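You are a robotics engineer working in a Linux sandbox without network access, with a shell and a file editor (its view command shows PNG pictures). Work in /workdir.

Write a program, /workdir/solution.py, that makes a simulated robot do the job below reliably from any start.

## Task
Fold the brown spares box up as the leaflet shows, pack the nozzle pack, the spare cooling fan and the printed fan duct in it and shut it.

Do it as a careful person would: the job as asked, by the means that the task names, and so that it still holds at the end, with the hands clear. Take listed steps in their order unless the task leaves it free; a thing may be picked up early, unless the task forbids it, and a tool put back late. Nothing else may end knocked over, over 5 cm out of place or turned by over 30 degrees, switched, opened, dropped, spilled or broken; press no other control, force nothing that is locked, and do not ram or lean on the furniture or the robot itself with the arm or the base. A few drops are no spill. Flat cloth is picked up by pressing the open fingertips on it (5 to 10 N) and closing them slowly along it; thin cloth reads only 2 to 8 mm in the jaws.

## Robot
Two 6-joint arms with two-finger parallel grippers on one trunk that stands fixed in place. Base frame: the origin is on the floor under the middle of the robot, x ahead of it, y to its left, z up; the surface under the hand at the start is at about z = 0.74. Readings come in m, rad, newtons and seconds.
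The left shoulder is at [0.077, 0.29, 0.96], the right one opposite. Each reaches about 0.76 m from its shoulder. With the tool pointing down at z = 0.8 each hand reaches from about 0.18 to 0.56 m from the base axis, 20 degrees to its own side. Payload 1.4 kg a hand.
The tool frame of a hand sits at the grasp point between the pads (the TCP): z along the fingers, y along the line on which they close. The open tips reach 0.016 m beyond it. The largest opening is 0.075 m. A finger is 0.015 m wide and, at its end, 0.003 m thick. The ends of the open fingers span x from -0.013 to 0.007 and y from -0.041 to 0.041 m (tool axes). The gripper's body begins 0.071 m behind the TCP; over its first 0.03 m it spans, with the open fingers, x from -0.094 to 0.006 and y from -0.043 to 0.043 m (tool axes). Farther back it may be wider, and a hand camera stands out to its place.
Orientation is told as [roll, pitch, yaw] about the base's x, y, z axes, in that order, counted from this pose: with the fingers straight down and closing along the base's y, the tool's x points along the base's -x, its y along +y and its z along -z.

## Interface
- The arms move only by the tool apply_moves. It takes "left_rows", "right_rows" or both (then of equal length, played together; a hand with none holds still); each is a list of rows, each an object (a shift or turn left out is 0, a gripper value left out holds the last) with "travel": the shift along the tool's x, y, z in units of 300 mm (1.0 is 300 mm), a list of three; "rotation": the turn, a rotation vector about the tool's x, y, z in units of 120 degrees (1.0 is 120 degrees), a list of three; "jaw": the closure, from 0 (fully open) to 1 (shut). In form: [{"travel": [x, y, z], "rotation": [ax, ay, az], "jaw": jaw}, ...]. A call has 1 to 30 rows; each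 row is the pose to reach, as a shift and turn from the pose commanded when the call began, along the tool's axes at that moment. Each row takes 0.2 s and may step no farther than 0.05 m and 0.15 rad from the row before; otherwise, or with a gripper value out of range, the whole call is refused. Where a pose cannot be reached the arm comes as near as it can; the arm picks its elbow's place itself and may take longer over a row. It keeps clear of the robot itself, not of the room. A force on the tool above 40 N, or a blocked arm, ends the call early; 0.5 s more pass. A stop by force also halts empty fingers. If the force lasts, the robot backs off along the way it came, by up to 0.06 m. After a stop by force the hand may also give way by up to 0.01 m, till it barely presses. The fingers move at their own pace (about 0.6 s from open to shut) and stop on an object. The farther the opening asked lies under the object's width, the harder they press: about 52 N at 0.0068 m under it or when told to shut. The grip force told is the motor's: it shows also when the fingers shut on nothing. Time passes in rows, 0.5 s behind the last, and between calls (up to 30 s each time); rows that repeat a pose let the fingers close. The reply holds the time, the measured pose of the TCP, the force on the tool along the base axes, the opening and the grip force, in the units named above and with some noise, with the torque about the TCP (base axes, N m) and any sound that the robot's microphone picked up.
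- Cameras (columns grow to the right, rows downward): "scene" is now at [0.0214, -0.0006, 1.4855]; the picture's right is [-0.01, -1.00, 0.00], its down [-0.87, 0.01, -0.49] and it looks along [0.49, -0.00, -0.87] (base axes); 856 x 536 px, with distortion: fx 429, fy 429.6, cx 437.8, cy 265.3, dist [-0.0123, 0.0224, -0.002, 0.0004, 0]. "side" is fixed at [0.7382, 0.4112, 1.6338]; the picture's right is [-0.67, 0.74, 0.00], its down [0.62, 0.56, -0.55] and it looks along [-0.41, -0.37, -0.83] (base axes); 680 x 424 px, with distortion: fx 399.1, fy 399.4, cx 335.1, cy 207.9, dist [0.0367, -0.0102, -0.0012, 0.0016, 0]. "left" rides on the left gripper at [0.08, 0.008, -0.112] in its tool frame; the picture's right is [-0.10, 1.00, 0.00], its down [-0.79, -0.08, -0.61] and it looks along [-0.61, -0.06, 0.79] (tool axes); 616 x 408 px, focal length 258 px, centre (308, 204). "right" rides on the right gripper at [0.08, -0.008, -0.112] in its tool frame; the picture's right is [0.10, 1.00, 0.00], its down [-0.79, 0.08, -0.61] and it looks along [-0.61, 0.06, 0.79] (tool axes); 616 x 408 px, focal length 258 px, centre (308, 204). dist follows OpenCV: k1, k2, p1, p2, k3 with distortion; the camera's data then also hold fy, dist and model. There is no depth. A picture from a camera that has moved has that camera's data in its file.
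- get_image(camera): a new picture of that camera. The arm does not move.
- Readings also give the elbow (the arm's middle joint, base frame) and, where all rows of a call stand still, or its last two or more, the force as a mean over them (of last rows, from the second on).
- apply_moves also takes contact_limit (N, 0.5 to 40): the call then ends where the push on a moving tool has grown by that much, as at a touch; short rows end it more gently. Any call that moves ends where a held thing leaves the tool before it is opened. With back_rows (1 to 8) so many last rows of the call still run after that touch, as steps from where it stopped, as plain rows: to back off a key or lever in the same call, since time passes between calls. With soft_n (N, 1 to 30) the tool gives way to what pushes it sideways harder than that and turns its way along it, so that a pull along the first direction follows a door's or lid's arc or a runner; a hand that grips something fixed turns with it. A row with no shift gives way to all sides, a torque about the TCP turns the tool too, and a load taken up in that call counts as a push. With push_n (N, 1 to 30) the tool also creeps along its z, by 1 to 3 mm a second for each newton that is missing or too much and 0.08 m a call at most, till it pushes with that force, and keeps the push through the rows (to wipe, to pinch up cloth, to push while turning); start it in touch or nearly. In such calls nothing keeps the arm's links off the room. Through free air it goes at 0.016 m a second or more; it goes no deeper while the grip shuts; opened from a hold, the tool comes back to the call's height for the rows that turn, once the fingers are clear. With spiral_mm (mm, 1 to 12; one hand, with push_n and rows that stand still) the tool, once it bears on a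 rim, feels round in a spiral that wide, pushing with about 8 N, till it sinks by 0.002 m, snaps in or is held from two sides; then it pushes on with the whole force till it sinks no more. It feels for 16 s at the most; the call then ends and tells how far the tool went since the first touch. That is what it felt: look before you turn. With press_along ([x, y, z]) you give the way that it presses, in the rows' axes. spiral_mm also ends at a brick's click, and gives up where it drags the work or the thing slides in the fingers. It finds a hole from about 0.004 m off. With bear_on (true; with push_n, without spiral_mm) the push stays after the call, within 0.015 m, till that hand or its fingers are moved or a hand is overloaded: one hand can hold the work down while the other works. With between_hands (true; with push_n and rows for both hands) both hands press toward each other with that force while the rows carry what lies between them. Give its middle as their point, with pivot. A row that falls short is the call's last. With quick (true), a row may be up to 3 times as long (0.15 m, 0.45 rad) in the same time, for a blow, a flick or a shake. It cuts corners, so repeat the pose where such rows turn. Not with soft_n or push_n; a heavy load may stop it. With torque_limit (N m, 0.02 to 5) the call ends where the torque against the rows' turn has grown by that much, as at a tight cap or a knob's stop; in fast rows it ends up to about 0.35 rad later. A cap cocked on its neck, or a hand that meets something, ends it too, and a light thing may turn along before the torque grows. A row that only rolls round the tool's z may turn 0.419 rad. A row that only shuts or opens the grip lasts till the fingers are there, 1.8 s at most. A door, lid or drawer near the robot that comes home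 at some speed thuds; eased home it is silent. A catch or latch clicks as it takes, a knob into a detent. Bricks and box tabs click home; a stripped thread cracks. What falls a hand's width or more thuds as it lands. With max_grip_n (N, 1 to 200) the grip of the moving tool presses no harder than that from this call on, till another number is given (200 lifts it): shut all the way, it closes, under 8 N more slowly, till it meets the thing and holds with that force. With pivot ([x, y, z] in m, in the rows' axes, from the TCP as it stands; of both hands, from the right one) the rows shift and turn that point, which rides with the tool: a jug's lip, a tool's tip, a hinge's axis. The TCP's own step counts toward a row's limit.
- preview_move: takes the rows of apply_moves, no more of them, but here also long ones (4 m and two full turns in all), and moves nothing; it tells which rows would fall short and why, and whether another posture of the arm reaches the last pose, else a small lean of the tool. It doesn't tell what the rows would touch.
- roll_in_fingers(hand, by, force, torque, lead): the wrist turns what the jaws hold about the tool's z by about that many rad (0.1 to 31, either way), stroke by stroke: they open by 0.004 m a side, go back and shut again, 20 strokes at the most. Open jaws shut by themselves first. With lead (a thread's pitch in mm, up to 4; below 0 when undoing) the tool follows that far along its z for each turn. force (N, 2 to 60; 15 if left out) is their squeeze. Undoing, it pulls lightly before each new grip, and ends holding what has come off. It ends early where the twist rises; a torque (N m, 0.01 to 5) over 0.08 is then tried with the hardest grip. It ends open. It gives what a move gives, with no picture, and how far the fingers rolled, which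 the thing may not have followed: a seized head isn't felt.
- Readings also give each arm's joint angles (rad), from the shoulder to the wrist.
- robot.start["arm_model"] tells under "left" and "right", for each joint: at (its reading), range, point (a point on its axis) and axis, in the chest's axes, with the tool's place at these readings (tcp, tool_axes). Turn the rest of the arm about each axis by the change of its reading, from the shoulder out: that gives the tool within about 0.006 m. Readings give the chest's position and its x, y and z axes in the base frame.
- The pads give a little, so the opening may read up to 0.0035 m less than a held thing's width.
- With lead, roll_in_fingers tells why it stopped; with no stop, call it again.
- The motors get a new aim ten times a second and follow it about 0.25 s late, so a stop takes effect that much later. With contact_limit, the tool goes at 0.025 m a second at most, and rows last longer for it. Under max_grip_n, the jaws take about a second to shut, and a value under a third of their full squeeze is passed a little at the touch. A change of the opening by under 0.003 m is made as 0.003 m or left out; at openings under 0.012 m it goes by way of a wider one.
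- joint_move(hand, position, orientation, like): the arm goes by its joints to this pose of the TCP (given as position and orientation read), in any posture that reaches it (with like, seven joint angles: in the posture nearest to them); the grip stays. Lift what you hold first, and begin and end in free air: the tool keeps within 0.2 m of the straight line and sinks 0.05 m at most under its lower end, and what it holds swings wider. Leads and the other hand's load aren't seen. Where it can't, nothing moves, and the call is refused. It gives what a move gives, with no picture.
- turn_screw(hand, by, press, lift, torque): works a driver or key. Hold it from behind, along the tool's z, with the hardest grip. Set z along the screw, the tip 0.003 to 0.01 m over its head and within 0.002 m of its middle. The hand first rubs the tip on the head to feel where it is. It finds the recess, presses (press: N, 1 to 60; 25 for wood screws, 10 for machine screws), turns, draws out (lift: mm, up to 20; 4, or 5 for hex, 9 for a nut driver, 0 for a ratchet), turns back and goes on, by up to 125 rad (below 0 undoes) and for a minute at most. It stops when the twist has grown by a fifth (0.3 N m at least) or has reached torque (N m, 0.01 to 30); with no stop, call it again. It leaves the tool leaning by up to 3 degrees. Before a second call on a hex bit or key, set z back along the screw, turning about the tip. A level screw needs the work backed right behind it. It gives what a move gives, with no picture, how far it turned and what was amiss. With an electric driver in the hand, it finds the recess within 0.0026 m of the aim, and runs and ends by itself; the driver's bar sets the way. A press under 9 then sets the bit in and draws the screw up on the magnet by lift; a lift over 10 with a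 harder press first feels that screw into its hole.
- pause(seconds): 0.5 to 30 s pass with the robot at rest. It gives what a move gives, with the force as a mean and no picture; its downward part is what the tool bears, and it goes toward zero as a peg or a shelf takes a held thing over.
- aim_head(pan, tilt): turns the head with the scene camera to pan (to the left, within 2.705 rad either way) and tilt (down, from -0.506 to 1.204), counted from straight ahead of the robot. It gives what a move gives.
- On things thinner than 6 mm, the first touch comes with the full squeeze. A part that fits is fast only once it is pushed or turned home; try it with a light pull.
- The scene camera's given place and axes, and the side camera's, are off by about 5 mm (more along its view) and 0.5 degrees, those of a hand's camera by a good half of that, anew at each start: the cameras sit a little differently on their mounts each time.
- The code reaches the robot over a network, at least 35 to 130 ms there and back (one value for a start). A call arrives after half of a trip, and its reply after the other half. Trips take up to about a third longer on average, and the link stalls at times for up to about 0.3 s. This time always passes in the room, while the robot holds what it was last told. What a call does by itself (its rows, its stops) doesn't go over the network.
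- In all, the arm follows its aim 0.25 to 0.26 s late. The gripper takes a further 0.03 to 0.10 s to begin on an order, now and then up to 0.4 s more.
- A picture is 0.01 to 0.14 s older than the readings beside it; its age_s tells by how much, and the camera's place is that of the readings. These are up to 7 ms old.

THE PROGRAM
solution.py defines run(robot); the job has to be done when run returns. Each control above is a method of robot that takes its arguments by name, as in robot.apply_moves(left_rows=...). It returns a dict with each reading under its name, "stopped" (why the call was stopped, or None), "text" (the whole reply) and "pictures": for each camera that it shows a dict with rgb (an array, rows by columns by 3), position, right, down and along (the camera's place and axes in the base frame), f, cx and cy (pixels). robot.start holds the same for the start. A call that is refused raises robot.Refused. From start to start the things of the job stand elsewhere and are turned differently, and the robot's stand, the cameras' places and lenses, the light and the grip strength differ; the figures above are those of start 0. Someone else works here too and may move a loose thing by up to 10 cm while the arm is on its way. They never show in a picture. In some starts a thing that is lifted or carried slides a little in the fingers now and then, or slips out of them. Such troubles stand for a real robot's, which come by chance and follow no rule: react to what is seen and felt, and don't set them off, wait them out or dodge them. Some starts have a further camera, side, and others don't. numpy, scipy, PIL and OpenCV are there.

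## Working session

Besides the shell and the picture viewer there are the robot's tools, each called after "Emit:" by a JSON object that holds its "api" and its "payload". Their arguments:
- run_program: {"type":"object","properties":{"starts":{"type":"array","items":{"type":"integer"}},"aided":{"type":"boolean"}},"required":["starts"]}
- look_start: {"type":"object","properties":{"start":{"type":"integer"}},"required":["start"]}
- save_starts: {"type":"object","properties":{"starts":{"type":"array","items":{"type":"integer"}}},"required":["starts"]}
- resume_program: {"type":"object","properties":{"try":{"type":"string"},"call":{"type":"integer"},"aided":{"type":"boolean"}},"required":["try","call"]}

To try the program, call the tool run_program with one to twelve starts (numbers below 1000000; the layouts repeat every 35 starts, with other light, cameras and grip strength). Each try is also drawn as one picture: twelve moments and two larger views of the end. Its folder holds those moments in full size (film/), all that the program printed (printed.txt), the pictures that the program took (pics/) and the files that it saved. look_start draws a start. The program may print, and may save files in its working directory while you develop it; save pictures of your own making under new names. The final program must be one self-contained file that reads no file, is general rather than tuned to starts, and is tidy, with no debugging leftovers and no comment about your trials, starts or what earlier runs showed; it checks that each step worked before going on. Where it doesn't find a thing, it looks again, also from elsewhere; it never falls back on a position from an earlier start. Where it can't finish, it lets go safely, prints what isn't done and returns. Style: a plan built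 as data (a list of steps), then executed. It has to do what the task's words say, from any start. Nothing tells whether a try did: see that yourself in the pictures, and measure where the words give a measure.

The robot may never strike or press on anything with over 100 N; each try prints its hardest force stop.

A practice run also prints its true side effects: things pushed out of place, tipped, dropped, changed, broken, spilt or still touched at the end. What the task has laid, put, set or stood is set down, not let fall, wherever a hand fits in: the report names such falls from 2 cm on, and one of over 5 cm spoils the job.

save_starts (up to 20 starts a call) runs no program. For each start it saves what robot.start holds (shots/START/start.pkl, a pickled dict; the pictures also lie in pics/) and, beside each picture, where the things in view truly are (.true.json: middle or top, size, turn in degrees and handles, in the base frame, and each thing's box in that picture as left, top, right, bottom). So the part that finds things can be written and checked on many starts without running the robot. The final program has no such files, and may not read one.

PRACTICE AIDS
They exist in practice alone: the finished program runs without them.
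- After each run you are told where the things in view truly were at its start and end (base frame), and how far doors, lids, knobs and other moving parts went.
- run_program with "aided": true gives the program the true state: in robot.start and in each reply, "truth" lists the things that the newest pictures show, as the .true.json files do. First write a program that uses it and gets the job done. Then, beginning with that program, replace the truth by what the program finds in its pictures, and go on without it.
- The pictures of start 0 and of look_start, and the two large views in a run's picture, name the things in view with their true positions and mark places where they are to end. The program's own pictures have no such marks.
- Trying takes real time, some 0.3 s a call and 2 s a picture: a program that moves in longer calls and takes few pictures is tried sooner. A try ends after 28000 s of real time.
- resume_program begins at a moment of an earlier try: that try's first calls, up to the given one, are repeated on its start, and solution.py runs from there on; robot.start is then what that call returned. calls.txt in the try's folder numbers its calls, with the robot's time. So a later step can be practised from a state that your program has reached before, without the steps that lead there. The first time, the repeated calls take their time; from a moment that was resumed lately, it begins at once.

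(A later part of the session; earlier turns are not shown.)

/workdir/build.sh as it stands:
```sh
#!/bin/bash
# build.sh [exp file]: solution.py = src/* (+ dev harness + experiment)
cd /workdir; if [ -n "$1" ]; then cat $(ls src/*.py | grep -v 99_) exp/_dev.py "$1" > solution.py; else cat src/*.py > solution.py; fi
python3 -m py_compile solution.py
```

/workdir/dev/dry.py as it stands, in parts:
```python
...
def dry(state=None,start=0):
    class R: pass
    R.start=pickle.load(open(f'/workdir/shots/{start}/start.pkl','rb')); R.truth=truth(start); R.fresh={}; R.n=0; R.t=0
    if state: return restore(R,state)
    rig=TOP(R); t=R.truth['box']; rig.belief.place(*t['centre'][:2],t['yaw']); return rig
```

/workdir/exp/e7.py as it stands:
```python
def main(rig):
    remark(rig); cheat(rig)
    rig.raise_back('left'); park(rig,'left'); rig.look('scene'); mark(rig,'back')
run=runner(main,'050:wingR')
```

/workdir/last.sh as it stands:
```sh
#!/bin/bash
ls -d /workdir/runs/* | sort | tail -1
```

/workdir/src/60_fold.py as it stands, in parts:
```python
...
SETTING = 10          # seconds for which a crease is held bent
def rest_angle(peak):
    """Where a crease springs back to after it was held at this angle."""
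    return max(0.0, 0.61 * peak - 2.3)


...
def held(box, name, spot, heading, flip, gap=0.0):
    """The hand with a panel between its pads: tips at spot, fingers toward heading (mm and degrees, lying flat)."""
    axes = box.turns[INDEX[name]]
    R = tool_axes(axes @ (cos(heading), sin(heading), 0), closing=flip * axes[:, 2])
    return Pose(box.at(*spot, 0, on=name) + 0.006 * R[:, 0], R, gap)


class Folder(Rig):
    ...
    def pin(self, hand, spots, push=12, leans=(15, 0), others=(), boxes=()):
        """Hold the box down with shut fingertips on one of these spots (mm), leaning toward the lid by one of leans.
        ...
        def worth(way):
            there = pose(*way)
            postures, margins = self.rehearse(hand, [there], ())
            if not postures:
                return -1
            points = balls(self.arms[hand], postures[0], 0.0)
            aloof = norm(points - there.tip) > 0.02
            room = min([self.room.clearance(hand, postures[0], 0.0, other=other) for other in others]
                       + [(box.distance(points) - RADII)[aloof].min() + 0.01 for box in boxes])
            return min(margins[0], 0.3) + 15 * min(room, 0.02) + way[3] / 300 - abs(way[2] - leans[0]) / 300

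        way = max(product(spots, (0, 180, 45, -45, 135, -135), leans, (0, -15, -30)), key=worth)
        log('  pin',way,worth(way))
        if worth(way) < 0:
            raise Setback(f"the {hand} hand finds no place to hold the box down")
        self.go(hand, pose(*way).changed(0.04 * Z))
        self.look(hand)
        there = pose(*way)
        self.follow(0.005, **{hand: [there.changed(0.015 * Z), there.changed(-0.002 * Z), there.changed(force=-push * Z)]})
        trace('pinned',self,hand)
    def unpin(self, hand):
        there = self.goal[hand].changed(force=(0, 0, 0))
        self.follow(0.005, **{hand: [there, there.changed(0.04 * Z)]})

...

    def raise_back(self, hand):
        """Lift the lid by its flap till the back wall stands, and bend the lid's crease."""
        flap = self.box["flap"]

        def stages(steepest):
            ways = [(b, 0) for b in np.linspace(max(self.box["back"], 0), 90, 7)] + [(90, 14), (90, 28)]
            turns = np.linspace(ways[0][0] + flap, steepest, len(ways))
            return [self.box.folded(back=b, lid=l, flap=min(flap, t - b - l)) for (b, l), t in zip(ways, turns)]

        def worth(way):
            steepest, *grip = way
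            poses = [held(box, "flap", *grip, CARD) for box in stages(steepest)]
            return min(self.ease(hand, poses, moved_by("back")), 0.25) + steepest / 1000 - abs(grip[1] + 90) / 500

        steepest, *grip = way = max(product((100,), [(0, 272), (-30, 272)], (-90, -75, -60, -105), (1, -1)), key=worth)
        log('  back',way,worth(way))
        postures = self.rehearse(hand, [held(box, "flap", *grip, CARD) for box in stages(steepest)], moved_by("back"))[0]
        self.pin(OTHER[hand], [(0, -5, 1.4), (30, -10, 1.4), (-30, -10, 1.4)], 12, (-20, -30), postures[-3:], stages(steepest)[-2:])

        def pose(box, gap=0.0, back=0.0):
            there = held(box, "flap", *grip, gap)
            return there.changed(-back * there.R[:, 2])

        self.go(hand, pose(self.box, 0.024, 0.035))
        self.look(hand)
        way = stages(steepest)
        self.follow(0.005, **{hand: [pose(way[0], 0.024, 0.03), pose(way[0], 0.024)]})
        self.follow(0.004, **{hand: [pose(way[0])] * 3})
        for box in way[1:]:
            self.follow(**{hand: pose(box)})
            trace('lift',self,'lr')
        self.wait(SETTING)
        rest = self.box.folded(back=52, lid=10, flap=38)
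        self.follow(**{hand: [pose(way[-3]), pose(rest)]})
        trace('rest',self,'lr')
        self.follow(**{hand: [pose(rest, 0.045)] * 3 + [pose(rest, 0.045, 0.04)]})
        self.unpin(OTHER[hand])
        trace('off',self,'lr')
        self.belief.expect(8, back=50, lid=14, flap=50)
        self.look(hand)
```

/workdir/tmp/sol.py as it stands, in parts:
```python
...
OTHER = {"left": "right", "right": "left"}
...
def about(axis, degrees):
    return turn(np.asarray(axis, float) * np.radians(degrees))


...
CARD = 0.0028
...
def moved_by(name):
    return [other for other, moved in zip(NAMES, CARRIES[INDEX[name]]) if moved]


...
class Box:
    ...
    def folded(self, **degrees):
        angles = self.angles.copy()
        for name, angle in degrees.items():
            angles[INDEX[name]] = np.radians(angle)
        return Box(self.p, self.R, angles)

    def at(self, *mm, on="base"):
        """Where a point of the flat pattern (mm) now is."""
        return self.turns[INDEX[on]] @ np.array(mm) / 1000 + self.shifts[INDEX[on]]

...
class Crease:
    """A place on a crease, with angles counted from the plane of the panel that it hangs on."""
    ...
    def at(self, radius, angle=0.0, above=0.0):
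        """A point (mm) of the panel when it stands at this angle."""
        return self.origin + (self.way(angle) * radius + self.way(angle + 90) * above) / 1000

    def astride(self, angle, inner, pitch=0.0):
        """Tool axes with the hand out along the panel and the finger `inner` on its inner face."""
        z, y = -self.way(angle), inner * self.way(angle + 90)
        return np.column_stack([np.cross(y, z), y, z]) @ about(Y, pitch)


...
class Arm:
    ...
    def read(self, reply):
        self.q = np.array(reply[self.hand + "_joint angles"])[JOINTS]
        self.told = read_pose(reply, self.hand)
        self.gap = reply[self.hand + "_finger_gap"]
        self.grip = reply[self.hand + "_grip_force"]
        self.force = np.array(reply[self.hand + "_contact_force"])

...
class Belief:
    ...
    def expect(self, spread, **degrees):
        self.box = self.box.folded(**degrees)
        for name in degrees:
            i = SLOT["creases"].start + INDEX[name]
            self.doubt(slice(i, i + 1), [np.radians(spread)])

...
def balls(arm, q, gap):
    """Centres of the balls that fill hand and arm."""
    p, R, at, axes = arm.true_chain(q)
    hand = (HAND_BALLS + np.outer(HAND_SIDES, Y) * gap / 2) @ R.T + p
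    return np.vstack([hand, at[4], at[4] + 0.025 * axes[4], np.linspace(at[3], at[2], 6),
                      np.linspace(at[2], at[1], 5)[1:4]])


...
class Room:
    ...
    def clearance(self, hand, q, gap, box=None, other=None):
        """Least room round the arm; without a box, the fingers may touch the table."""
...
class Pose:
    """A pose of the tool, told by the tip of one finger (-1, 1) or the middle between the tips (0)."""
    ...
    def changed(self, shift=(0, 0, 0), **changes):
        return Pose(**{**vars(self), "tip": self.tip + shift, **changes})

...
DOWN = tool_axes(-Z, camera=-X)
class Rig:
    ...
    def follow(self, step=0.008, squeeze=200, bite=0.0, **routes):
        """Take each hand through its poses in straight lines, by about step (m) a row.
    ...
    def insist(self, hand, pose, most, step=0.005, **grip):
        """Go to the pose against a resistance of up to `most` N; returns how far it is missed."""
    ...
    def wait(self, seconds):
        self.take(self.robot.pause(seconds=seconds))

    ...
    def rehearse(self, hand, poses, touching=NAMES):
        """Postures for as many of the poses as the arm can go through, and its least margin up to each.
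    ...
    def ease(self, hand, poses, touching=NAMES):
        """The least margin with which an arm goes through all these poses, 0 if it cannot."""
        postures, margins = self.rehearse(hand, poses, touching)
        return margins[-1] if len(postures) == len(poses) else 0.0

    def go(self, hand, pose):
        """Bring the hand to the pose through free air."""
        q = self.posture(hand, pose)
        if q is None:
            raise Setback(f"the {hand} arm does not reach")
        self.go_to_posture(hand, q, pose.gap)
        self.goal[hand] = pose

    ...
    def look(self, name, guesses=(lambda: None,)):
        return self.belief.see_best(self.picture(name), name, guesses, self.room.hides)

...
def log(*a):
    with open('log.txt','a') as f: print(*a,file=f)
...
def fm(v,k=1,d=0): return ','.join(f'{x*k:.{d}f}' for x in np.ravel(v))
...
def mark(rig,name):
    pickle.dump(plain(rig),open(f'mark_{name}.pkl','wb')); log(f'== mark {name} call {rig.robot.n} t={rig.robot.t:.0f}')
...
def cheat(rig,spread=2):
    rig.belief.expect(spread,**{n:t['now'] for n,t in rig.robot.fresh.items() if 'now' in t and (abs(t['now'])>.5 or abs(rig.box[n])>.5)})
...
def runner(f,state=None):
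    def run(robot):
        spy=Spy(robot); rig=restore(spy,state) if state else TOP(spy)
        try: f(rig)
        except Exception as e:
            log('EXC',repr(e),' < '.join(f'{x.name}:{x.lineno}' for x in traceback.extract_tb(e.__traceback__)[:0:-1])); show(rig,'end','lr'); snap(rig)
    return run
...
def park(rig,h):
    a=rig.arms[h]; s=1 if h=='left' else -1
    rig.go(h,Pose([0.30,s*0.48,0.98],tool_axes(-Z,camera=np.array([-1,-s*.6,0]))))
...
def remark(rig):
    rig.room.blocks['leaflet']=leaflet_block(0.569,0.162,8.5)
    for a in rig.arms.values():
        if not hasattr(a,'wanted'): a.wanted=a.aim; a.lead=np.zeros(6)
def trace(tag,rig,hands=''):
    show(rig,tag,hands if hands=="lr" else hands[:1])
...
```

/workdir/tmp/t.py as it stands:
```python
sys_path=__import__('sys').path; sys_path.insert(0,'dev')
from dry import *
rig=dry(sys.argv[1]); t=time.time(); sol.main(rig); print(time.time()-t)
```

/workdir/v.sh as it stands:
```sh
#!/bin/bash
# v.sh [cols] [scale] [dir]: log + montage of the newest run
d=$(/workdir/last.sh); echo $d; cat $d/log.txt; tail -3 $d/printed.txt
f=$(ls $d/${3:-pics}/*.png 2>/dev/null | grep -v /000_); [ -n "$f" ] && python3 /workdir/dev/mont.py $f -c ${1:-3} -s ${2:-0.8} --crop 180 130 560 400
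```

```bash
cd /workdir && python3 - <<'EOF'
s=open('src/60_fold.py').read()
a=s.index("    def raise_back")
s=s[:a]+'''    def raise_back(self, hand):
        """Lift the lid by its flap till the back wall stands, then bear down on it till the lid's crease gives."""
        flap = self.box["flap"]

        def stages(steepest):
            ways = [(b, 6) for b in np.linspace(max(self.box["back"], 0), 88, 7)] + [(80, 22), (65, 42), (52, 60)]
            ways[0] = ways[0][0], self.box["lid"]
            return [self.box.folded(back=b, lid=l, flap=min(flap, steepest - b - l)) for b, l in ways]

        def worth(way):
            steepest, *grip = way
            poses = [held(box, "flap", *grip, CARD) for box in stages(steepest)]
            return min(self.ease(hand, poses, moved_by("back")), 0.25) + steepest / 300 - abs(grip[1] + 90) / 500

        steepest, *grip = way = max(product((140, 130, 120), [(0, 272), (-30, 272)], (-90, -75, -60, -105), (1, -1)), key=worth)
        log('  back',way,worth(way))
        postures = self.rehearse(hand, [held(box, "flap", *grip, CARD) for box in stages(steepest)], moved_by("back"))[0]
        self.pin(OTHER[hand], [(0, -5, 1.4), (30, -10, 1.4), (-30, -10, 1.4)], 12, (-20, -30), postures[-4:], stages(steepest)[-4:])

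        def pose(box, gap=0.0, back=0.0):
            there = held(box, "flap", *grip, gap)
            return there.changed(-back * there.R[:, 2])

        self.go(hand, pose(self.box, 0.024, 0.035))
        self.look(hand)
        way = stages(steepest)
        self.follow(0.005, **{hand: [pose(way[0], 0.024, 0.03), pose(way[0], 0.024)]})
        self.follow(0.004, **{hand: [pose(way[0])] * 3})
        self.follow(**{hand: [pose(box) for box in way[1:-3]]})
        trace('lift',self,'lr')
        self.wait(4)
        for box in way[-3:]:
            self.insist(hand, pose(box), 14, 0.003)
            trace('knee '+fm(self.box.R.T@self.goal[hand].force,1,1),self,'lr')
        self.wait(SETTING)
        rest = self.box.folded(back=50, lid=34, flap=min(flap, steepest - 84))
        self.follow(**{hand: pose(rest)})
        trace('rest',self,'lr')
        self.follow(**{hand: [pose(rest, 0.045)] * 3 + [pose(rest, 0.045, 0.04)]})
        self.unpin(OTHER[hand])
        trace('off',self,'lr')
        self.belief.expect(8, back=50, lid=34, flap=50)
        self.look(hand)


'''
open('src/60_fold.py','w').write(s)
EOF
./build.sh exp/e7.py; python3 tmp/t.py 050:wingR | tail -40
```

```text
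  back (140, (0, 272), -75, -1) 0.6616883014034932
  pin ((-30, -10, 1.4), 0, -20, -30) -0.2170686743991754Traceback (most recent call last):
  File "/workdir/tmp/t.py", line 3, in <module>
    rig=dry(sys.argv[1]); t=time.time(); sol.main(rig); print(time.time()-t)
                                         ~~~~~~~~^^^^^
  File "/workdir/tmp/sol.py", line 1486, in main
    rig.raise_back('left'); park(rig,'left'); rig.look('scene'); mark(rig,'back')
    ~~~~~~~~~~~~~~^^^^^^^^
  File "/workdir/tmp/sol.py", line 1344, in raise_back
    self.pin(OTHER[hand], [(0, -5, 1.4), (30, -10, 1.4), (-30, -10, 1.4)], 12, (-20, -30), postures[-4:], stages(steepest)[-4:])
    ~~~~~~~~^^^^^^^^^^^^^^^^^^^^^^^^^^^^^^^^^^^^^^^^^^^^^^^^^^^^^^^^^^^^^^^^^^^^^^^^^^^^^^^^^^^^^^^^^^^^^^^^^^^^^^^^^^^^^^^^^^^^
  File "/workdir/tmp/sol.py", line 1226, in pin
    raise Setback(f"the {hand} hand finds no place to hold the box down")
sol.Setback: the right hand finds no place to hold the box down
```

```bash
cd /workdir && cat > tmp/s2.py <<'EOF'
import sys; sys.path.insert(0,'dev')
from dry import *
rig=dry('050:wingR'); remark(rig); self=rig; hand='left'
pins=[]
for sp,yaw,lean,pitch in product([(0,0,1.4),(-30,-15,1.4),(30,-15,1.4),(0,-15,1.4),(-20,10,1.4)],(0,45,-45,90),(-20,-30,-40,0),(0,-30,-45)):
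    P=Pose(rig.box.at(*sp), rig.box.R @ about(X, -lean) @ about(Z, yaw) @ about(Y, pitch) @ DOWN, 0.0)
    p,m=rig.rehearse('right',[P],())
    if p: pins.append((p[0],round(m[0],2),sp,yaw,lean,pitch))
grips=[]
for al,pitch in product((-15,-50),(-45,-60)):
    c=Crease(rig.box,'front',al)
    for f in (1,-1):
        P=Pose(c.at(22,90,3),c.astride(90,f,pitch),0.01); p,m=rig.rehearse('right',[P])
        if p: grips.append((p[0],round(m[0],2),al,f,pitch))
for A,b,l in ((140,55,48),(130,55,48),(120,55,48),(130,50,45),(130,88,6),(120,88,6)):
  for spot,hd in (((-30,272),-75),((0,272),-90),((30,272),-90),((0,272),-75)):
    box=rig.box.folded(back=b,lid=l,flap=A-b-l)
    qs=[rig.rehearse('left',[held(box,'flap',spot,hd,f,CARD)],moved_by('back')) for f in (1,-1)]
    qs=[q for q in qs if q[0]]
    if not qs: continue
    q=qs[0][0][0]; other=balls(rig.arms['left'],q,.02)
    print(A,b,l,spot,hd,round(qs[0][1][0],2),*[str(max((float(round(rig.room.clearance('right',p[0],0,other=other),3)),float(p[1]),*p[2:]) for p in L)) for L in (pins,grips)])
EOF
python3 tmp/s2.py
```

```text
140 55 48 (-30, 272) -75 0.31 (-0.012, 0.07, (0, 0, 1.4), 0, -20, -45) (-0.028, 0.67, -50, 1, -45)
140 55 48 (0, 272) -75 0.32 (-0.004, 0.31, (-20, 10, 1.4), 45, 0, -45) (-0.016, 0.67, -50, 1, -45)
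130 55 48 (-30, 272) -75 0.43 (0.006, 0.07, (0, 0, 1.4), 45, -40, 0) (-0.006, 0.66, -15, 1, -45)
130 55 48 (0, 272) -90 0.08 (0.022, 0.07, (-20, 10, 1.4), 0, -30, -30) (0.008, 0.67, -50, 1, -45)
130 55 48 (0, 272) -75 0.44 (0.012, 0.07, (0, 0, 1.4), 0, -20, -45) (-0.003, 0.67, -50, 1, -45)
120 55 48 (-30, 272) -75 0.52 (0.033, 0.07, (0, 0, 1.4), 45, -40, 0) (0.011, 0.66, -15, 1, -45)
120 55 48 (0, 272) -90 0.18 (0.034, 0.07, (-20, 10, 1.4), 0, -30, -30) (0.028, 0.67, -50, 1, -45)
120 55 48 (30, 272) -90 0.12 (0.043, 0.08, (0, 0, 1.4), 0, -30, -30) (0.029, 0.67, -50, 1, -45)
120 55 48 (0, 272) -75 0.52 (0.027, 0.07, (0, 0, 1.4), 45, -40, 0) (0.015, 0.67, -50, 1, -45)
130 50 45 (-30, 272) -75 0.49 (0.019, 0.07, (0, 0, 1.4), 45, -40, 0) (0.007, 0.67, -50, 1, -45)
130 50 45 (0, 272) -90 0.14 (0.028, 0.07, (-20, 10, 1.4), 0, -30, -30) (0.022, 0.67, -50, 1, -45)
130 50 45 (30, 272) -90 0.09 (0.038, 0.08, (0, 0, 1.4), 0, -30, -30) (0.029, 0.67, -50, 1, -45)
130 50 45 (0, 272) -75 0.5 (0.016, 0.17, (0, 0, 1.4), 0, -30, 0) (0.01, 0.67, -50, 1, -45)
130 88 6 (-30, 272) -75 0.37 (0.013, 0.14, (0, 0, 1.4), 90, 0, -45) (-0.008, 0.66, -15, 1, -45)
130 88 6 (0, 272) -75 0.37 (0.014, 0.31, (-20, 10, 1.4), 45, 0, -45) (-0.006, 0.67, -50, 1, -45)
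120 88 6 (-30, 272) -75 0.45 (0.034, 0.07, (0, 0, 1.4), 45, -40, 0) (0.012, 0.66, -15, 1, -45)
120 88 6 (0, 272) -90 0.12 (0.037, 0.07, (-20, 10, 1.4), 0, -30, -30) (0.029, 0.67, -50, 1, -45)
120 88 6 (30, 272) -90 0.06 (0.046, 0.15, (-30, -15, 1.4), 0, -20, -30) (0.03, 0.66, -15, 1, -45)
120 88 6 (0, 272) -75 0.46 (0.03, 0.07, (0, 0, 1.4), 45, -40, 0) (0.013, 0.67, -50, 1, -45)
```

```bash
cd /workdir && python3 - <<'EOF'
s=open('src/60_fold.py').read()
s=s.replace("[(80, 22), (65, 42), (52, 60)]","[(76, 20), (62, 36), (50, 50)]").replace("product((140, 130, 120), [(0, 272)","product((120, 110), [(0, 272)")
s=s.replace("back=50, lid=34, flap=min(flap, steepest - 84)","back=50, lid=28, flap=min(flap, steepest - 78)").replace("back=50, lid=34, flap=50","back=50, lid=28, flap=45")
open('src/60_fold.py','w').write(s)
EOF
./build.sh exp/e7.py; python3 tmp/t.py 050:wingR | tail -40
```

```text
  back (120, (0, 272), -75, -1) 0.62
  pin ((-30, -10, 1.4), 0, -20, -30) 0.3427251137279237
1.1799025535583496
```

Emit:
{"api": "resume_program", "payload": {"try": "050_start0", "call": 301, "aided": true}}

```text
start 0: the program ran to its end; ended at 1011 s after 30 calls; force stops 0; side effects: none; picture: runs/052_start0/film.png
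truly, at the start (base frame, m): brown spares box middle [0.389, 0.134, 0.741], turned -5.0 degrees; nozzle pack middle [0.34, -0.228, 0.758], turned 111.0 degrees; brown spares box inside top [0.389, 0.136, 0.743], turned -5.0 degrees; spare cooling fan middle [0.499, -0.167, 0.759], turned 111.0 degrees; printed fan duct middle [0.42, -0.198, 0.759], turned 111.0 degrees; spares order board middle [0.424, -0.196, 0.744], turned 111.0 degrees; brown spares box left side middle [0.278, 0.144, 0.741], turned to -0.0 degrees (shut 90.0, open 0.0); brown spares box left front ear middle [0.27, 0.049, 0.741], turned to -0.0 degrees (shut 90.0, open 0.0); brown spares box left back ear middle [0.286, 0.237, 0.741], turned to 0.0 degrees (shut 90.0, open 0.0); brown spares box front wall middle [0.381, 0.041, 0.741], turned to -0.0 degrees (shut 90.0, open 0.0); brown spares box back wall middle [0.397, 0.228, 0.741], turned to -0.0 degrees (shut 90.0, open 0.0); brown spares box inner wall middle [0.376, -0.014, 0.741], turned to 0.0 degrees (shut 90.0, open 0.0); brown spares box wall top middle [0.379, 0.013, 0.741], turned to -0.0 degrees (shut 90.0, open 0.0); brown spares box left lid wing middle [0.305, 0.327, 0.741], turned to 0.0 degrees (shut 90.0, open 0.0); brown spares box right side middle [0.5, 0.125, 0.741], turned to -0.0 degrees (shut 90.0, open 0.0); brown spares box lid middle [0.404, 0.316, 0.741], turned to -0.0 degrees (shut 90.0, open 0.0)
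truly, at the end (base frame, m): brown spares box middle [0.386, 0.173, 0.742], turned -7.0 degrees; nozzle pack middle [0.34, -0.228, 0.758], turned 111.0 degrees; brown spares box inside top [0.386, 0.175, 0.743], turned -7.0 degrees; spare cooling fan middle [0.499, -0.167, 0.759], turned 111.0 degrees; printed fan duct middle [0.42, -0.198, 0.759], turned 111.0 degrees; brown spares box left side middle [0.3, 0.184, 0.766], turned to 89.2 degrees (shut 90.0, open 0.0); brown spares box left front ear middle [0.321, 0.115, 0.766], turned to 89.6 degrees (shut 90.0, open 0.0); brown spares box wall top middle [0.378, 0.108, 0.791], turned to 88.0 degrees (shut 90.0, open 0.0); brown spares box inner wall middle [0.379, 0.111, 0.767], turned to 91.2 degrees (shut 90.0, open 0.0); brown spares box front wall middle [0.378, 0.104, 0.766], turned to 89.4 degrees (shut 90.0, open 0.0); brown spares box left back ear middle [0.335, 0.245, 0.766], turned to 90.8 degrees (shut 90.0, open 0.0); brown spares box back wall middle [0.396, 0.26, 0.758], turned to 42.8 degrees (shut 90.0, open 0.0); brown spares box left lid wing middle [0.317, 0.279, 0.844], turned to 92.8 degrees (shut 90.0, open 0.0); brown spares box right side middle [0.472, 0.163, 0.766], turned to 89.2 degrees (shut 90.0, open 0.0); brown spares box right back ear middle [0.453, 0.231, 0.766], turned to 90.7 degrees (shut 90.0, open 0.0); brown spares box lid middle [0.4, 0.287, 0.838], turned to 39.0 degrees (shut 90.0, open 0.0)
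truly, parts that move: brown spares box left side turns from 90 (shut) to 0 (open) degrees: -0 at the start, -0 to 89.2 on the way, 89.2 at the end; brown spares box left front ear turns from 90 (shut) to 0 (open) degrees: -0 at the start, -0 to 89.6 on the way, 89.6 at the end; brown spares box left back ear turns from 90 (shut) to 0 (open) degrees: 0 at the start, 0 to 90.8 on the way, 90.8 at the end; brown spares box front wall turns from 90 (shut) to 0 (open) degrees: -0 at the start, -0 to 89.4 on the way, 89.4 at the end; brown spares box back wall turns from 90 (shut) to 0 (open) degrees: -0 at the start, -0.1 to 86.1 on the way, 42.8 at the end; brown spares box inner wall turns from 90 (shut) to 0 (open) degrees: 0 at the start, 0 to 91.2 on the way, 91.2 at the end; brown spares box wall top turns from 90 (shut) to 0 (open) degrees: -0 at the start, -0 to 88.1 on the way, 88 at the end; brown spares box left lid wing turns from 90 (shut) to 0 (open) degrees: 0 at the start, 0 to 92.9 on the way, 92.8 at the end
```

```bash
cd /workdir && ./v.sh 2 0.8 ov
```

```text
/workdir/runs/052_start0
  back (120, (0, 272), -75, -1) 0.62
  pin ((-30, -10, 1.4), 0, -20, -30) 0.3412902913904584
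    look 304 right 330/434 -0.8,-4.9,0.8 
305 pinned r:-33,-6,7 e -3,4,5 dR 1,0,1 F 0,-1,14 g0/36 | box 2,1,-0 y-0 t0 sideL=89 fearL=90 wingR=103 inner=91 front=89 top=88 bearL=91 flap=62 bearR=91
    look 307 left 220/379 0.6,-1.4,1.9 
311 lift l:-7,54,196 e -1,4,-1 dR 1,0,1 F -7,5,-4 g2/53 | r:-33,-6,7 e -2,4,5 dR 1,0,1 F 0,0,14 g0/36 | box 2,1,-0 y-0 t0 flap=27 back=86 lid=8 fearR=90 wingL=93
316 knee -0.0,-1.6,-0.0 l:-7,57,197 e -1,2,1 dR 0,0,0 F 2,1,1 g2/52 | r:-33,-6,7 e -2,4,5 dR 1,0,1 F -1,-1,15 g0/37 | box 2,1,1 y-0 t0 
320 knee 1.2,-0.4,-5.8 l:-7,66,197 e -1,4,6 dR 1,-0,-0 F -1,0,8 g2/52 | r:-33,-6,7 e -2,4,5 dR 1,0,1 F -1,0,12 g0/36 | box 2,1,-0 y-0 t0 flap=31 back=83
    >> 324 the right forearm leant on something, up to 8 N
324 knee 2.0,-2.6,-13.2 l:-7,54,170 e -1,-12,-14 dR -4,1,0 F -4,5,8 g2/52 | r:-32,-6,7 e -2,4,5 dR 1,0,1 F -1,-1,15 g0/36 | box 2,1,-0 y-0 t0 flap=5 lid=73 back=38
    >> 325 the right forearm leant on something, up to 7 N
    >> 326 the right forearm leant on something, up to 7 N
326 rest l:-7,112,180 e -2,-3,-4 dR -1,1,0 F -1,0,-0 g2/52 | r:-32,-6,7 e -2,4,5 dR 1,0,1 F -1,-2,15 g0/37 | box 2,1,1 y-0 t0 flap=37 lid=39 back=43
328 off l:-16,95,217 e -0,-1,-0 dR -0,0,-0 F -0,1,-1 g45/0 | r:-34,-9,42 e -4,1,1 dR 1,0,0 F -1,-6,0 g0/36 | box 2,1,1 y-0 t0 flap=35 sideR=89
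    look 329 left 272/356 -0.7,-1.1,-0.4 
    look 331 scene 319/442  
== mark back call 331 t=1011
```

```bash
cd /workdir && ls runs/052_start0/film; grep -n "^32[0-6]" runs/052_start0/calls.txt | cut -c1-150
```

```text
00_939s.png
01_939s.png
02_998s.png
03_998s.png
04_998s.png
05_998s.png
06_1011s.png
07_1011s.png
08_1011s.png
09_1011s.png
10_1011s.png
11_1011s.png
320:320 984.0 s apply_moves
321:321 985.2 s apply_moves
322:322 986.0 s apply_moves
323:323 986.8 s apply_moves
324:324 987.6 s apply_moves
325:325 998.1 s pause
326:326 1000.1 s apply_moves
```

View /workdir/runs/052_start0/film/02_998s.png

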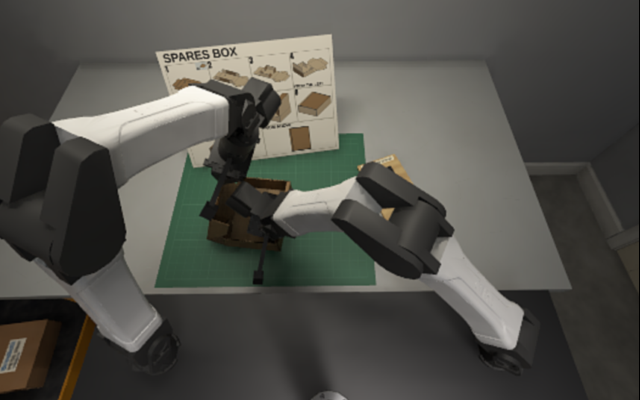

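```bash
cd /workdir
python3 - <<'EOF'
s=open('src/60_fold.py').read()
a=s.index("    def raise_back")
s=s[:a]+'''    def lift_lid(self, hand):
        """Lift the lid by its flap, so that the back wall's crease gives and a finger finds room behind the lid."""
        flap = self.box["flap"]

        def stages(steepest):
            ways = np.linspace((self.box["back"], self.box["lid"]), (steepest - flap + 6, 6), 6)
            return [self.box.folded(back=b, lid=l, flap=min(flap, steepest - b - l)) for b, l in ways]

        def worth(way):
            steepest, *grip = way
            poses = [held(box, "flap", *grip, CARD) for box in stages(steepest)]
            return min(self.ease(hand, poses, moved_by("back")), 0.25) + steepest / 300 - abs(grip[1] + 90) / 500

        steepest, *grip = way = max(product((125, 115), [(0, 272), (-30, 272)], (-90, -75, -60, -105), (1, -1)), key=worth)
        log('  back',way,worth(way))
        postures = self.rehearse(hand, [held(box, "flap", *grip, CARD) for box in stages(steepest)], moved_by("back"))[0]
        self.pin(OTHER[hand], [(0, -5, 1.4), (30, -10, 1.4), (-30, -10, 1.4)], 12, (-20, -30), postures[-1:])

        def pose(box, gap=0.0, back=0.0):
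            there = held(box, "flap", *grip, gap)
            return there.changed(-back * there.R[:, 2])

        self.go(hand, pose(self.box, 0.024, 0.035))
        self.look(hand)
        way = stages(steepest)
        self.follow(0.005, **{hand: [pose(way[0], 0.024, 0.03), pose(way[0], 0.024)]})
        self.follow(0.004, **{hand: [pose(way[0])] * 3})
        self.follow(**{hand: [pose(box) for box in way[1:]]})
        trace('lift',self,'lr')
        self.wait(SETTING)
        rest = self.box.folded(back=rest_angle(way[-1]["back"]) - 6, lid=0)
        self.follow(**{hand: [pose(way[-2]), pose(rest)]})
        self.follow(**{hand: [pose(rest, 0.045)] * 3 + [pose(rest, 0.045, 0.04)]})
        self.unpin(OTHER[hand])
        trace('off',self,'lr')
        self.belief.expect(6, back=rest["back"], flap=flap)
        self.look(hand)

    def sweep(self, hand, last):
        """Push the lid from behind till the back wall stands and the lid's crease is at the last angle."""
        back, lid = self.box["back"], self.box["lid"]
        course = [(back, lid, 105), ((back + 90) / 2, lid + 3, 100), (88, lid + 8, 90), (90, (lid + 8 + last) / 2, 68),
                  (88, last, 47)]

        def poses(finger, pitch):
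            out = []
            for k, (b, l, reach) in enumerate(course):
                tip = self.box.folded(back=b, lid=l).at(0, 118.1 + reach, -1.4, on="lid")
                R = Crease(self.box, "back").astride(np.interp(b + l, (40, 110), (40, 52)), finger, pitch)
                out.append(Pose(tip, R, 0.058, finger))
            behind = out[0].changed(self.box.R @ (0, 0.035, 0))
            return [behind.changed(self.box.R @ (0, 0.02, 0.04)), behind] + out

        way = max(product((1, -1), (0, -15, -30)), key=lambda w: min(self.ease(hand, poses(*w), moved_by("back")), 0.3) + w[1] / 300)
        postures = self.rehearse(hand, poses(*way), moved_by("back"))[0]
        log('  sweep',way,self.ease(hand, poses(*way), moved_by("back")))
        self.pin(OTHER[hand], [(0, -63.5, 52.4)], 10, (-45, -40), postures[-1:], [self.box.folded(back=88, lid=a) for a in (last - 15, last)])
        self.go(hand, poses(*way)[0])
        self.look(hand)
        stroke = poses(*way)
        self.follow(**{hand: stroke[:4]})
        trace('swept',self,'lr')
        for pose in stroke[4:]:
            self.insist(hand, pose, 4)
            trace('swept '+fm(self.box.R.T@self.goal[hand].force,1,1),self,'lr')
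        self.belief.expect(2, back=88)
        self.belief.expect(6, lid=last)

    def stand_lid(self, hand):
        self.sweep(hand, 38)
        self.wait(SETTING)
        here = self.goal[hand].changed(force=(0, 0, 0))
        self.follow(**{hand: here.changed(self.box.R @ (0, 0.13, 0.02))})
        self.unpin(OTHER[hand])
        trace('off',self,'lr')
        self.belief.expect(6, back=47, lid=20)
        self.look(hand)


'''
open('src/60_fold.py','w').write(s)
EOF
cat > exp/e7.py <<'EOF'
def main(rig):
    remark(rig); cheat(rig)
    rig.lift_lid('left'); mark(rig,'lifted'); rig.stand_lid('left'); mark(rig,'stood')
    rig.sweep('left',64); rig.look('right'); rig.look('left'); rig.look('scene'); mark(rig,'swept')
run=runner(main,'050:wingR')
EOF
./build.sh exp/e7.py; python3 tmp/t.py 050:wingR | tail -40
```

```text
  back (125, (-30, 272), -90, -1) 0.6666666666666667
  pin ((0, -5, 1.4), 0, -20, 0) 0.6
  sweep (-1, -30) 0.3858203706954373
  pin ((0, -63.5, 52.4), 0, -45, 0) 0.33803540536697374
  sweep (-1, -30) 0.5483367683110977
  pin ((0, -63.5, 52.4), 180, -45, 0) 0.30123099925298036
1.7956173419952393
```

Emit:
{"api": "resume_program", "payload": {"try": "050_start0", "call": 301, "aided": true}}

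```text
start 0: the program ran to its end; ended at 1066 s after 51 calls; force stops 0; side effects: spares box roll is still touched; spares box lid is still touched; picture: runs/053_start0/film.png
truly, at the start (base frame, m): brown spares box middle [0.389, 0.134, 0.741], turned -5.0 degrees; nozzle pack middle [0.34, -0.228, 0.758], turned 111.0 degrees; brown spares box inside top [0.389, 0.136, 0.743], turned -5.0 degrees; spare cooling fan middle [0.499, -0.167, 0.759], turned 111.0 degrees; printed fan duct middle [0.42, -0.198, 0.759], turned 111.0 degrees; spares order board middle [0.424, -0.196, 0.744], turned 111.0 degrees; brown spares box left side middle [0.278, 0.144, 0.741], turned to -0.0 degrees (shut 90.0, open 0.0); brown spares box left front ear middle [0.27, 0.049, 0.741], turned to -0.0 degrees (shut 90.0, open 0.0); brown spares box left back ear middle [0.286, 0.237, 0.741], turned to 0.0 degrees (shut 90.0, open 0.0); brown spares box front wall middle [0.381, 0.041, 0.741], turned to -0.0 degrees (shut 90.0, open 0.0); brown spares box back wall middle [0.397, 0.228, 0.741], turned to -0.0 degrees (shut 90.0, open 0.0); brown spares box inner wall middle [0.376, -0.014, 0.741], turned to 0.0 degrees (shut 90.0, open 0.0); brown spares box wall top middle [0.379, 0.013, 0.741], turned to -0.0 degrees (shut 90.0, open 0.0); brown spares box left lid wing middle [0.305, 0.327, 0.741], turned to 0.0 degrees (shut 90.0, open 0.0); brown spares box right side middle [0.5, 0.125, 0.741], turned to -0.0 degrees (shut 90.0, open 0.0); brown spares box lid middle [0.404, 0.316, 0.741], turned to -0.0 degrees (shut 90.0, open 0.0)
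truly, at the end (base frame, m): brown spares box middle [0.386, 0.173, 0.741], turned -7.0 degrees; nozzle pack middle [0.34, -0.228, 0.758], turned 111.0 degrees; brown spares box inside top [0.386, 0.175, 0.743], turned -7.0 degrees; spare cooling fan middle [0.499, -0.167, 0.759], turned 111.0 degrees; printed fan duct middle [0.42, -0.198, 0.759], turned 111.0 degrees; brown spares box wall top middle [0.378, 0.108, 0.791], turned to 88.0 degrees (shut 90.0, open 0.0); brown spares box lid middle [0.389, 0.194, 0.833], turned to 48.2 degrees (shut 90.0, open 0.0); brown spares box front wall middle [0.378, 0.105, 0.766], turned to 89.4 degrees (shut 90.0, open 0.0); brown spares box inner wall middle [0.378, 0.112, 0.767], turned to 91.2 degrees (shut 90.0, open 0.0); brown spares box back wall middle [0.395, 0.242, 0.766], turned to 90.6 degrees (shut 90.0, open 0.0); brown spares box lid flap middle [0.38, 0.127, 0.868], turned to 61.4 degrees (shut 90.0, open 0.0); brown spares box left back ear middle [0.335, 0.246, 0.766], turned to 90.8 degrees (shut 90.0, open 0.0); brown spares box left lid wing middle [0.306, 0.19, 0.821], turned to 92.8 degrees (shut 90.0, open 0.0); brown spares box right back ear middle [0.453, 0.231, 0.766], turned to 90.7 degrees (shut 90.0, open 0.0); brown spares box right lid wing middle [0.464, 0.17, 0.821], turned to 103.2 degrees (shut 90.0, open 0.0); brown spares box left side middle [0.3, 0.184, 0.766], turned to 89.1 degrees (shut 90.0, open 0.0)
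truly, parts that move: brown spares box left side turns from 90 (shut) to 0 (open) degrees: -0 at the start, -0 to 89.2 on the way, 89.1 at the end; brown spares box left front ear turns from 90 (shut) to 0 (open) degrees: -0 at the start, -0 to -0 on the way, -0 at the end; brown spares box left back ear turns from 90 (shut) to 0 (open) degrees: 0 at the start, 0 to 90.8 on the way, 90.8 at the end; brown spares box front wall turns from 90 (shut) to 0 (open) degrees: -0 at the start, -0 to 90.5 on the way, 89.4 at the end; brown spares box back wall turns from 90 (shut) to 0 (open) degrees: -0 at the start, -0.1 to 90.6 on the way, 90.6 at the end; brown spares box inner wall turns from 90 (shut) to 0 (open) degrees: 0 at the start, 0 to 91.2 on the way, 91.2 at the end; brown spares box wall top turns from 90 (shut) to 0 (open) degrees: -0 at the start, -0 to 88.1 on the way, 88 at the end; brown spares box left lid wing turns from 90 (shut) to 0 (open) degrees: 0 at the start, 0 to 92.9 on the way, 92.8 at the end
```

```bash
cd /workdir && ./v.sh 3 0.7 ov
```

```text
/workdir/runs/053_start0
  back (125, (-30, 272), -90, -1) 0.6666666666666667
  pin ((0, -5, 1.4), 0, -20, 0) 0.6
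    look 304 right 379/515 1.8,-4.6,0.4 
305 pinned r:-4,-4,2 e -4,1,1 dR 0,0,1 F -4,-6,13 g0/36 | box 3,2,-0 y-0 t0 inner=91 front=89 wingR=103 top=88 sideL=89 sideR=89 bearL=91 bearR=91 flap=62
    look 307 left 340/517 1.4,-0.9,1.6 
311 lift l:-37,108,189 e -1,2,-1 dR -0,0,-0 F -2,3,-2 g2/52 | r:-4,-3,2 e -4,2,1 dR 0,0,1 F -2,-2,14 g0/36 | box 3,1,-0 y-0 t0 flap=49 back=66 wingL=93 lid=10
315 off l:-36,212,164 e -0,2,0 dR 0,0,0 F 0,1,-1 g45/0 | r:-5,-4,42 e -4,1,0 dR 0,1,0 F -3,-4,-1 g0/36 | box 3,2,-0 y-0 t0 flap=61 back=31 lid=0
    look 316 left 338/466 -1.9,-2.3,-0.5 
== mark lifted call 316 t=991
  sweep (-1, -30) 0.378160132066373
  pin ((0, -63.5, 52.4), 0, -45, 0) 0.3399548114130409
    look 318 right 392/598 -3.0,-1.5,-1.6 
319 pinned r:-2,-66,51 e -2,-2,-2 dR 0,0,0 F 1,1,12 g0/36 | box 3,2,-0 y-0 t0 
    look 321 left 77/171 -1.3,0.7,-1.1 
322 swept l:-0,143,128 e -0,3,-3 dR 1,0,0 F 1,3,-2 g58/0 | r:-2,-66,51 e -2,-2,-2 dR 0,0,0 F -0,1,11 g0/36 | box 2,1,2 y-0 t1 lid=5 back=58
324 swept 0.4,-1.3,-0.4 l:0,64,138 e 0,1,-0 dR 0,-0,0 F -1,-0,-1 g58/0 | r:-2,-66,51 e -2,-2,-2 dR 0,0,0 F 2,-0,11 g0/36 | box 2,1,1 y-0 t0 lid=7 back=90
328 swept -0.9,-2.1,-0.9 l:0,45,111 e 0,1,-1 dR 0,-0,0 F 2,3,0 g58/0 | r:-2,-66,51 e -2,-2,-2 dR 0,0,0 F 2,0,11 g0/36 | box 2,1,1 y-0 t0 lid=26
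331 swept 0.7,-1.9,-3.5 l:-3,42,87 e -3,-2,-1 dR -1,1,0 F -4,-1,5 g58/0 | r:-2,-66,51 e -2,-2,-2 dR 0,0,0 F 0,0,10 g0/36 | box 2,1,-0 y-0 t0 lid=40
334 off l:1,174,108 e 1,-1,0 dR 0,0,-0 F -1,-2,-0 g58/0 | r:0,-65,94 e 0,-1,1 dR 1,1,0 F 0,1,-0 g0/37 | box 2,1,1 y-0 t0 lid=20 back=48
    look 335 left 104/166 1.3,-0.3,0.8 
== mark stood call 335 t=1037
  sweep (-1, -30) 0.5319577474359374
  pin ((0, -63.5, 52.4), 180, -45, 0) 0.29993015132649603
    look 338 right 259/390 -3.1,-0.3,1.0 
339 pinned r:-2,-63,53 e -2,1,1 dR 0,0,1 F 0,0,12 g0/36 | box 3,1,1 y-0 t0 
    look 341 left 113/176 0.4,0.9,-0.3 
342 swept l:0,89,146 e 0,2,-0 dR 0,-0,0 F 2,2,-1 g58/0 | r:-2,-63,54 e -1,1,2 dR 1,-0,1 F 1,0,11 g0/36 | box 3,1,1 y-0 t0 lid=23 back=69
344 swept 0.4,-0.8,-0.7 l:1,35,132 e 1,0,0 dR 0,-0,0 F -0,2,0 g58/0 | r:-2,-63,54 e -1,1,2 dR 1,-0,1 F 1,0,11 g0/36 | box 3,1,1 y-0 t0 lid=29 back=88
347 swept 0.4,-0.9,-2.4 l:1,23,98 e 1,1,-0 dR -0,-0,0 F -2,-2,3 g58/0 | r:-2,-63,54 e -1,1,2 dR 1,-0,1 F -0,-0,11 g0/36 | box 3,1,-0 y-0 t0 lid=48 back=90
349 swept 1.6,-1.7,-3.3 l:1,25,93 e 1,-5,21 dR -4,-1,0 F -4,4,12 g58/0 | r:-1,-63,54 e -1,1,2 dR 1,-0,0 F -0,1,11 g0/36 | box 3,-0,-0 y-0 t0 
    look 350 right 97/236 0.5,-3.0,-2.8 lid=68/48
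    look 351 left 64/143 -0.5,1.9,-1.4 lid=69/48
    look 352 scene 195/376  lid=69/48
== mark swept call 352 t=1066
```

```bash
cd /workdir && python3 - <<'EOF'
s=open('src/60_fold.py').read()
s=s.replace('''        course = [(back, lid, 105), ((back + 90) / 2, lid + 3, 100), (88, lid + 8, 90), (90, (lid + 8 + last) / 2, 68),
                  (88, last, 47)]''','''        course = [(back, lid, 105), ((back + 90) / 2, lid + 3, 100), (88, lid + 8, 80), (90, min(last - 8, 42), 52),
                  (88, last, 46)]''').replace("Pose(tip, R, 0.058, finger)","Pose(tip, R, 0.062, finger)")
s=s.replace("(0, 180, 45, -45, 135, -135), leans","(0, 45, -45, 180, 135, -135), leans").replace("- abs(way[2] - leans[0]) / 300","- abs(way[2] - leans[0]) / 300 - abs(way[1]) / 1500")
s=s.rstrip('\n')+'''

    def tuck_flap(self, hand):
        """Push the flap in over the front wall with a fingertip and draw it down into the box."""
        pusher, R = OTHER[hand], self.goal[hand].R
        out = self.goal[hand].changed(force=(0, 0, 0))
        self.follow(0.005, **{hand: [out, out.changed(self.box.R @ (0, -0.035, 0.025))]})
        self.look(hand)
        lid, flap = self.box["lid"], self.box["flap"]
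        log('  tuck',fm([lid,flap,self.box['back']]))

        def touch(lid, flap, reach=25):
            return Pose(self.box.folded(lid=lid, flap=flap).at(0, 246.2 + reach, -3.5, on="flap"), R, 0.0)

        above = touch(lid, flap).changed(self.box.R @ (0, -0.008, 0.012))
        self.follow(0.005, **{hand: [above.changed(-0.03 * self.box.R[:, 1]), above, touch(lid, flap)]})
        trace('touch',self,'lr')
        block = self.goal[pusher]
        for l, f, push in ((lid, (flap + 100) / 2, 0.5), (lid, 100, 1.5), (68, 110, 2), (73, 110, 2), (78, 108, 2)):
            self.follow(0.003, **{pusher: block.changed(force=block.force - push * self.box.R[:, 1])})
            self.insist(hand, touch(l, f), 6, 0.003)
            trace('flap '+fm(self.box.R.T@self.goal[hand].force,1,1),self,'lr')
        mark(self,'tucked')
        out = self.goal[hand].changed(force=(0, 0, 0))
        self.follow(0.004, **{hand: out.changed(self.box.R @ (0, -0.03, 0.01)), pusher: block.changed(-0.01 * Z)})
        trace('out',self,'lr')
        top = Pose(self.box.at(0, -45, 52.4), R, 0.0)
        self.follow(0.005, **{hand: [top.changed(self.box.R @ (0, -0.035, 0.045)), top.changed(0.04 * Z)]})
        self.follow(0.005, **{pusher: block.changed(self.box.R @ (0, 0.05, 0.05), force=(0, 0, 0))})
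        trace('over',self,'lr')
        self.insist(hand, top, 5, 0.003)
        trace('home '+fm(self.box.R.T@self.goal[hand].force,1,1),self,'lr')
        self.wait(SETTING)
        self.unpin(hand)
        trace('off',self,'lr')


'''
open('src/60_fold.py','w').write(s)
EOF
cat > exp/e7.py <<'EOF'
def main(rig):
    remark(rig); cheat(rig)
    rig.sweep('left',64); mark(rig,'swept'); rig.tuck_flap('right'); rig.wait(20); trace('end',rig); rig.belief.expect(3,lid=90,flap=90);  park(rig,'left'); park(rig,'right'); rig.look('scene')
run=runner(main,'053:stood')
EOF
./build.sh exp/e7.py; python3 tmp/t.py 053:stood | tail -40
```

```text
  sweep (-1, -30) 0.5310460829479084
  pin ((0, -63.5, 52.4), 0, -45, 0) 0.2994096832910243
  tuck 64,63,88
0.4537947177886963
```

Emit:
{"api": "resume_program", "payload": {"try": "053_start0", "call": 335, "aided": true}}

```text
start 0: the program ran to its end; ended at 1139 s after 47 calls; force stops 0; side effects: none; picture: runs/054_start0/film.png
truly, at the start (base frame, m): brown spares box middle [0.389, 0.134, 0.741], turned -5.0 degrees; nozzle pack middle [0.34, -0.228, 0.758], turned 111.0 degrees; brown spares box inside top [0.389, 0.136, 0.743], turned -5.0 degrees; spare cooling fan middle [0.499, -0.167, 0.759], turned 111.0 degrees; printed fan duct middle [0.42, -0.198, 0.759], turned 111.0 degrees; spares order board middle [0.424, -0.196, 0.744], turned 111.0 degrees; brown spares box left side middle [0.278, 0.144, 0.741], turned to -0.0 degrees (shut 90.0, open 0.0); brown spares box left front ear middle [0.27, 0.049, 0.741], turned to -0.0 degrees (shut 90.0, open 0.0); brown spares box left back ear middle [0.286, 0.237, 0.741], turned to 0.0 degrees (shut 90.0, open 0.0); brown spares box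 front wall middle [0.381, 0.041, 0.741], turned to -0.0 degrees (shut 90.0, open 0.0); brown spares box back wall middle [0.397, 0.228, 0.741], turned to -0.0 degrees (shut 90.0, open 0.0); brown spares box inner wall middle [0.376, -0.014, 0.741], turned to 0.0 degrees (shut 90.0, open 0.0); brown spares box wall top middle [0.379, 0.013, 0.741], turned to -0.0 degrees (shut 90.0, open 0.0); brown spares box left lid wing middle [0.305, 0.327, 0.741], turned to 0.0 degrees (shut 90.0, open 0.0); brown spares box right side middle [0.5, 0.125, 0.741], turned to -0.0 degrees (shut 90.0, open 0.0); brown spares box lid middle [0.404, 0.316, 0.741], turned to -0.0 degrees (shut 90.0, open 0.0)
truly, at the end (base frame, m): brown spares box middle [0.388, 0.199, 0.741], turned -6.0 degrees; nozzle pack middle [0.34, -0.228, 0.758], turned 111.0 degrees; brown spares box inside top [0.388, 0.201, 0.743], turned -6.0 degrees; spare cooling fan middle [0.499, -0.167, 0.759], turned 111.0 degrees; printed fan duct middle [0.42, -0.198, 0.759], turned 111.0 degrees; brown spares box lid flap middle [0.394, 0.263, 0.913], turned to 57.9 degrees (shut 90.0, open 0.0); brown spares box left lid wing middle [0.314, 0.28, 0.842], turned to 92.8 degrees (shut 90.0, open 0.0); brown spares box lid middle [0.396, 0.29, 0.842], turned to 49.0 degrees (shut 90.0, open 0.0); brown spares box left back ear middle [0.335, 0.271, 0.766], turned to 89.2 degrees (shut 90.0, open 0.0); brown spares box right lid wing middle [0.472, 0.265, 0.843], turned to 102.9 degrees (shut 90.0, open 0.0); brown spares box back wall middle [0.396, 0.284, 0.76], turned to 49.4 degrees (shut 90.0, open 0.0); brown spares box right back ear middle [0.453, 0.259, 0.766], turned to 88.7 degrees (shut 90.0, open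 0.0); brown spares box left side middle [0.301, 0.207, 0.766], turned to 89.1 degrees (shut 90.0, open 0.0); spares order board middle [0.424, -0.196, 0.744], turned 111.0 degrees; brown spares box right side middle [0.474, 0.191, 0.766], turned to 89.1 degrees (shut 90.0, open 0.0); brown spares box wall top middle [0.381, 0.133, 0.791], turned to 87.8 degrees (shut 90.0, open 0.0)
truly, parts that move: brown spares box left side turns from 90 (shut) to 0 (open) degrees: -0 at the start, -0 to 89.2 on the way, 89.1 at the end; brown spares box left front ear turns from 90 (shut) to 0 (open) degrees: -0 at the start, -0 to -0 on the way, -0 at the end; brown spares box left back ear turns from 90 (shut) to 0 (open) degrees: 0 at the start, 0 to 90.8 on the way, 89.2 at the end; brown spares box front wall turns from 90 (shut) to 0 (open) degrees: -0 at the start, -0 to 90.5 on the way, 89.4 at the end; brown spares box back wall turns from 90 (shut) to 0 (open) degrees: -0 at the start, -0.1 to 90.6 on the way, 49.4 at the end; brown spares box inner wall turns from 90 (shut) to 0 (open) degrees: 0 at the start, 0 to 91.4 on the way, 91.4 at the end; brown spares box wall top turns from 90 (shut) to 0 (open) degrees: -0 at the start, -0 to 88.1 on the way, 87.8 at the end; brown spares box left lid wing turns from 90 (shut) to 0 (open) degrees: 0 at the start, 0 to 92.9 on the way, 92.8 at the end
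```

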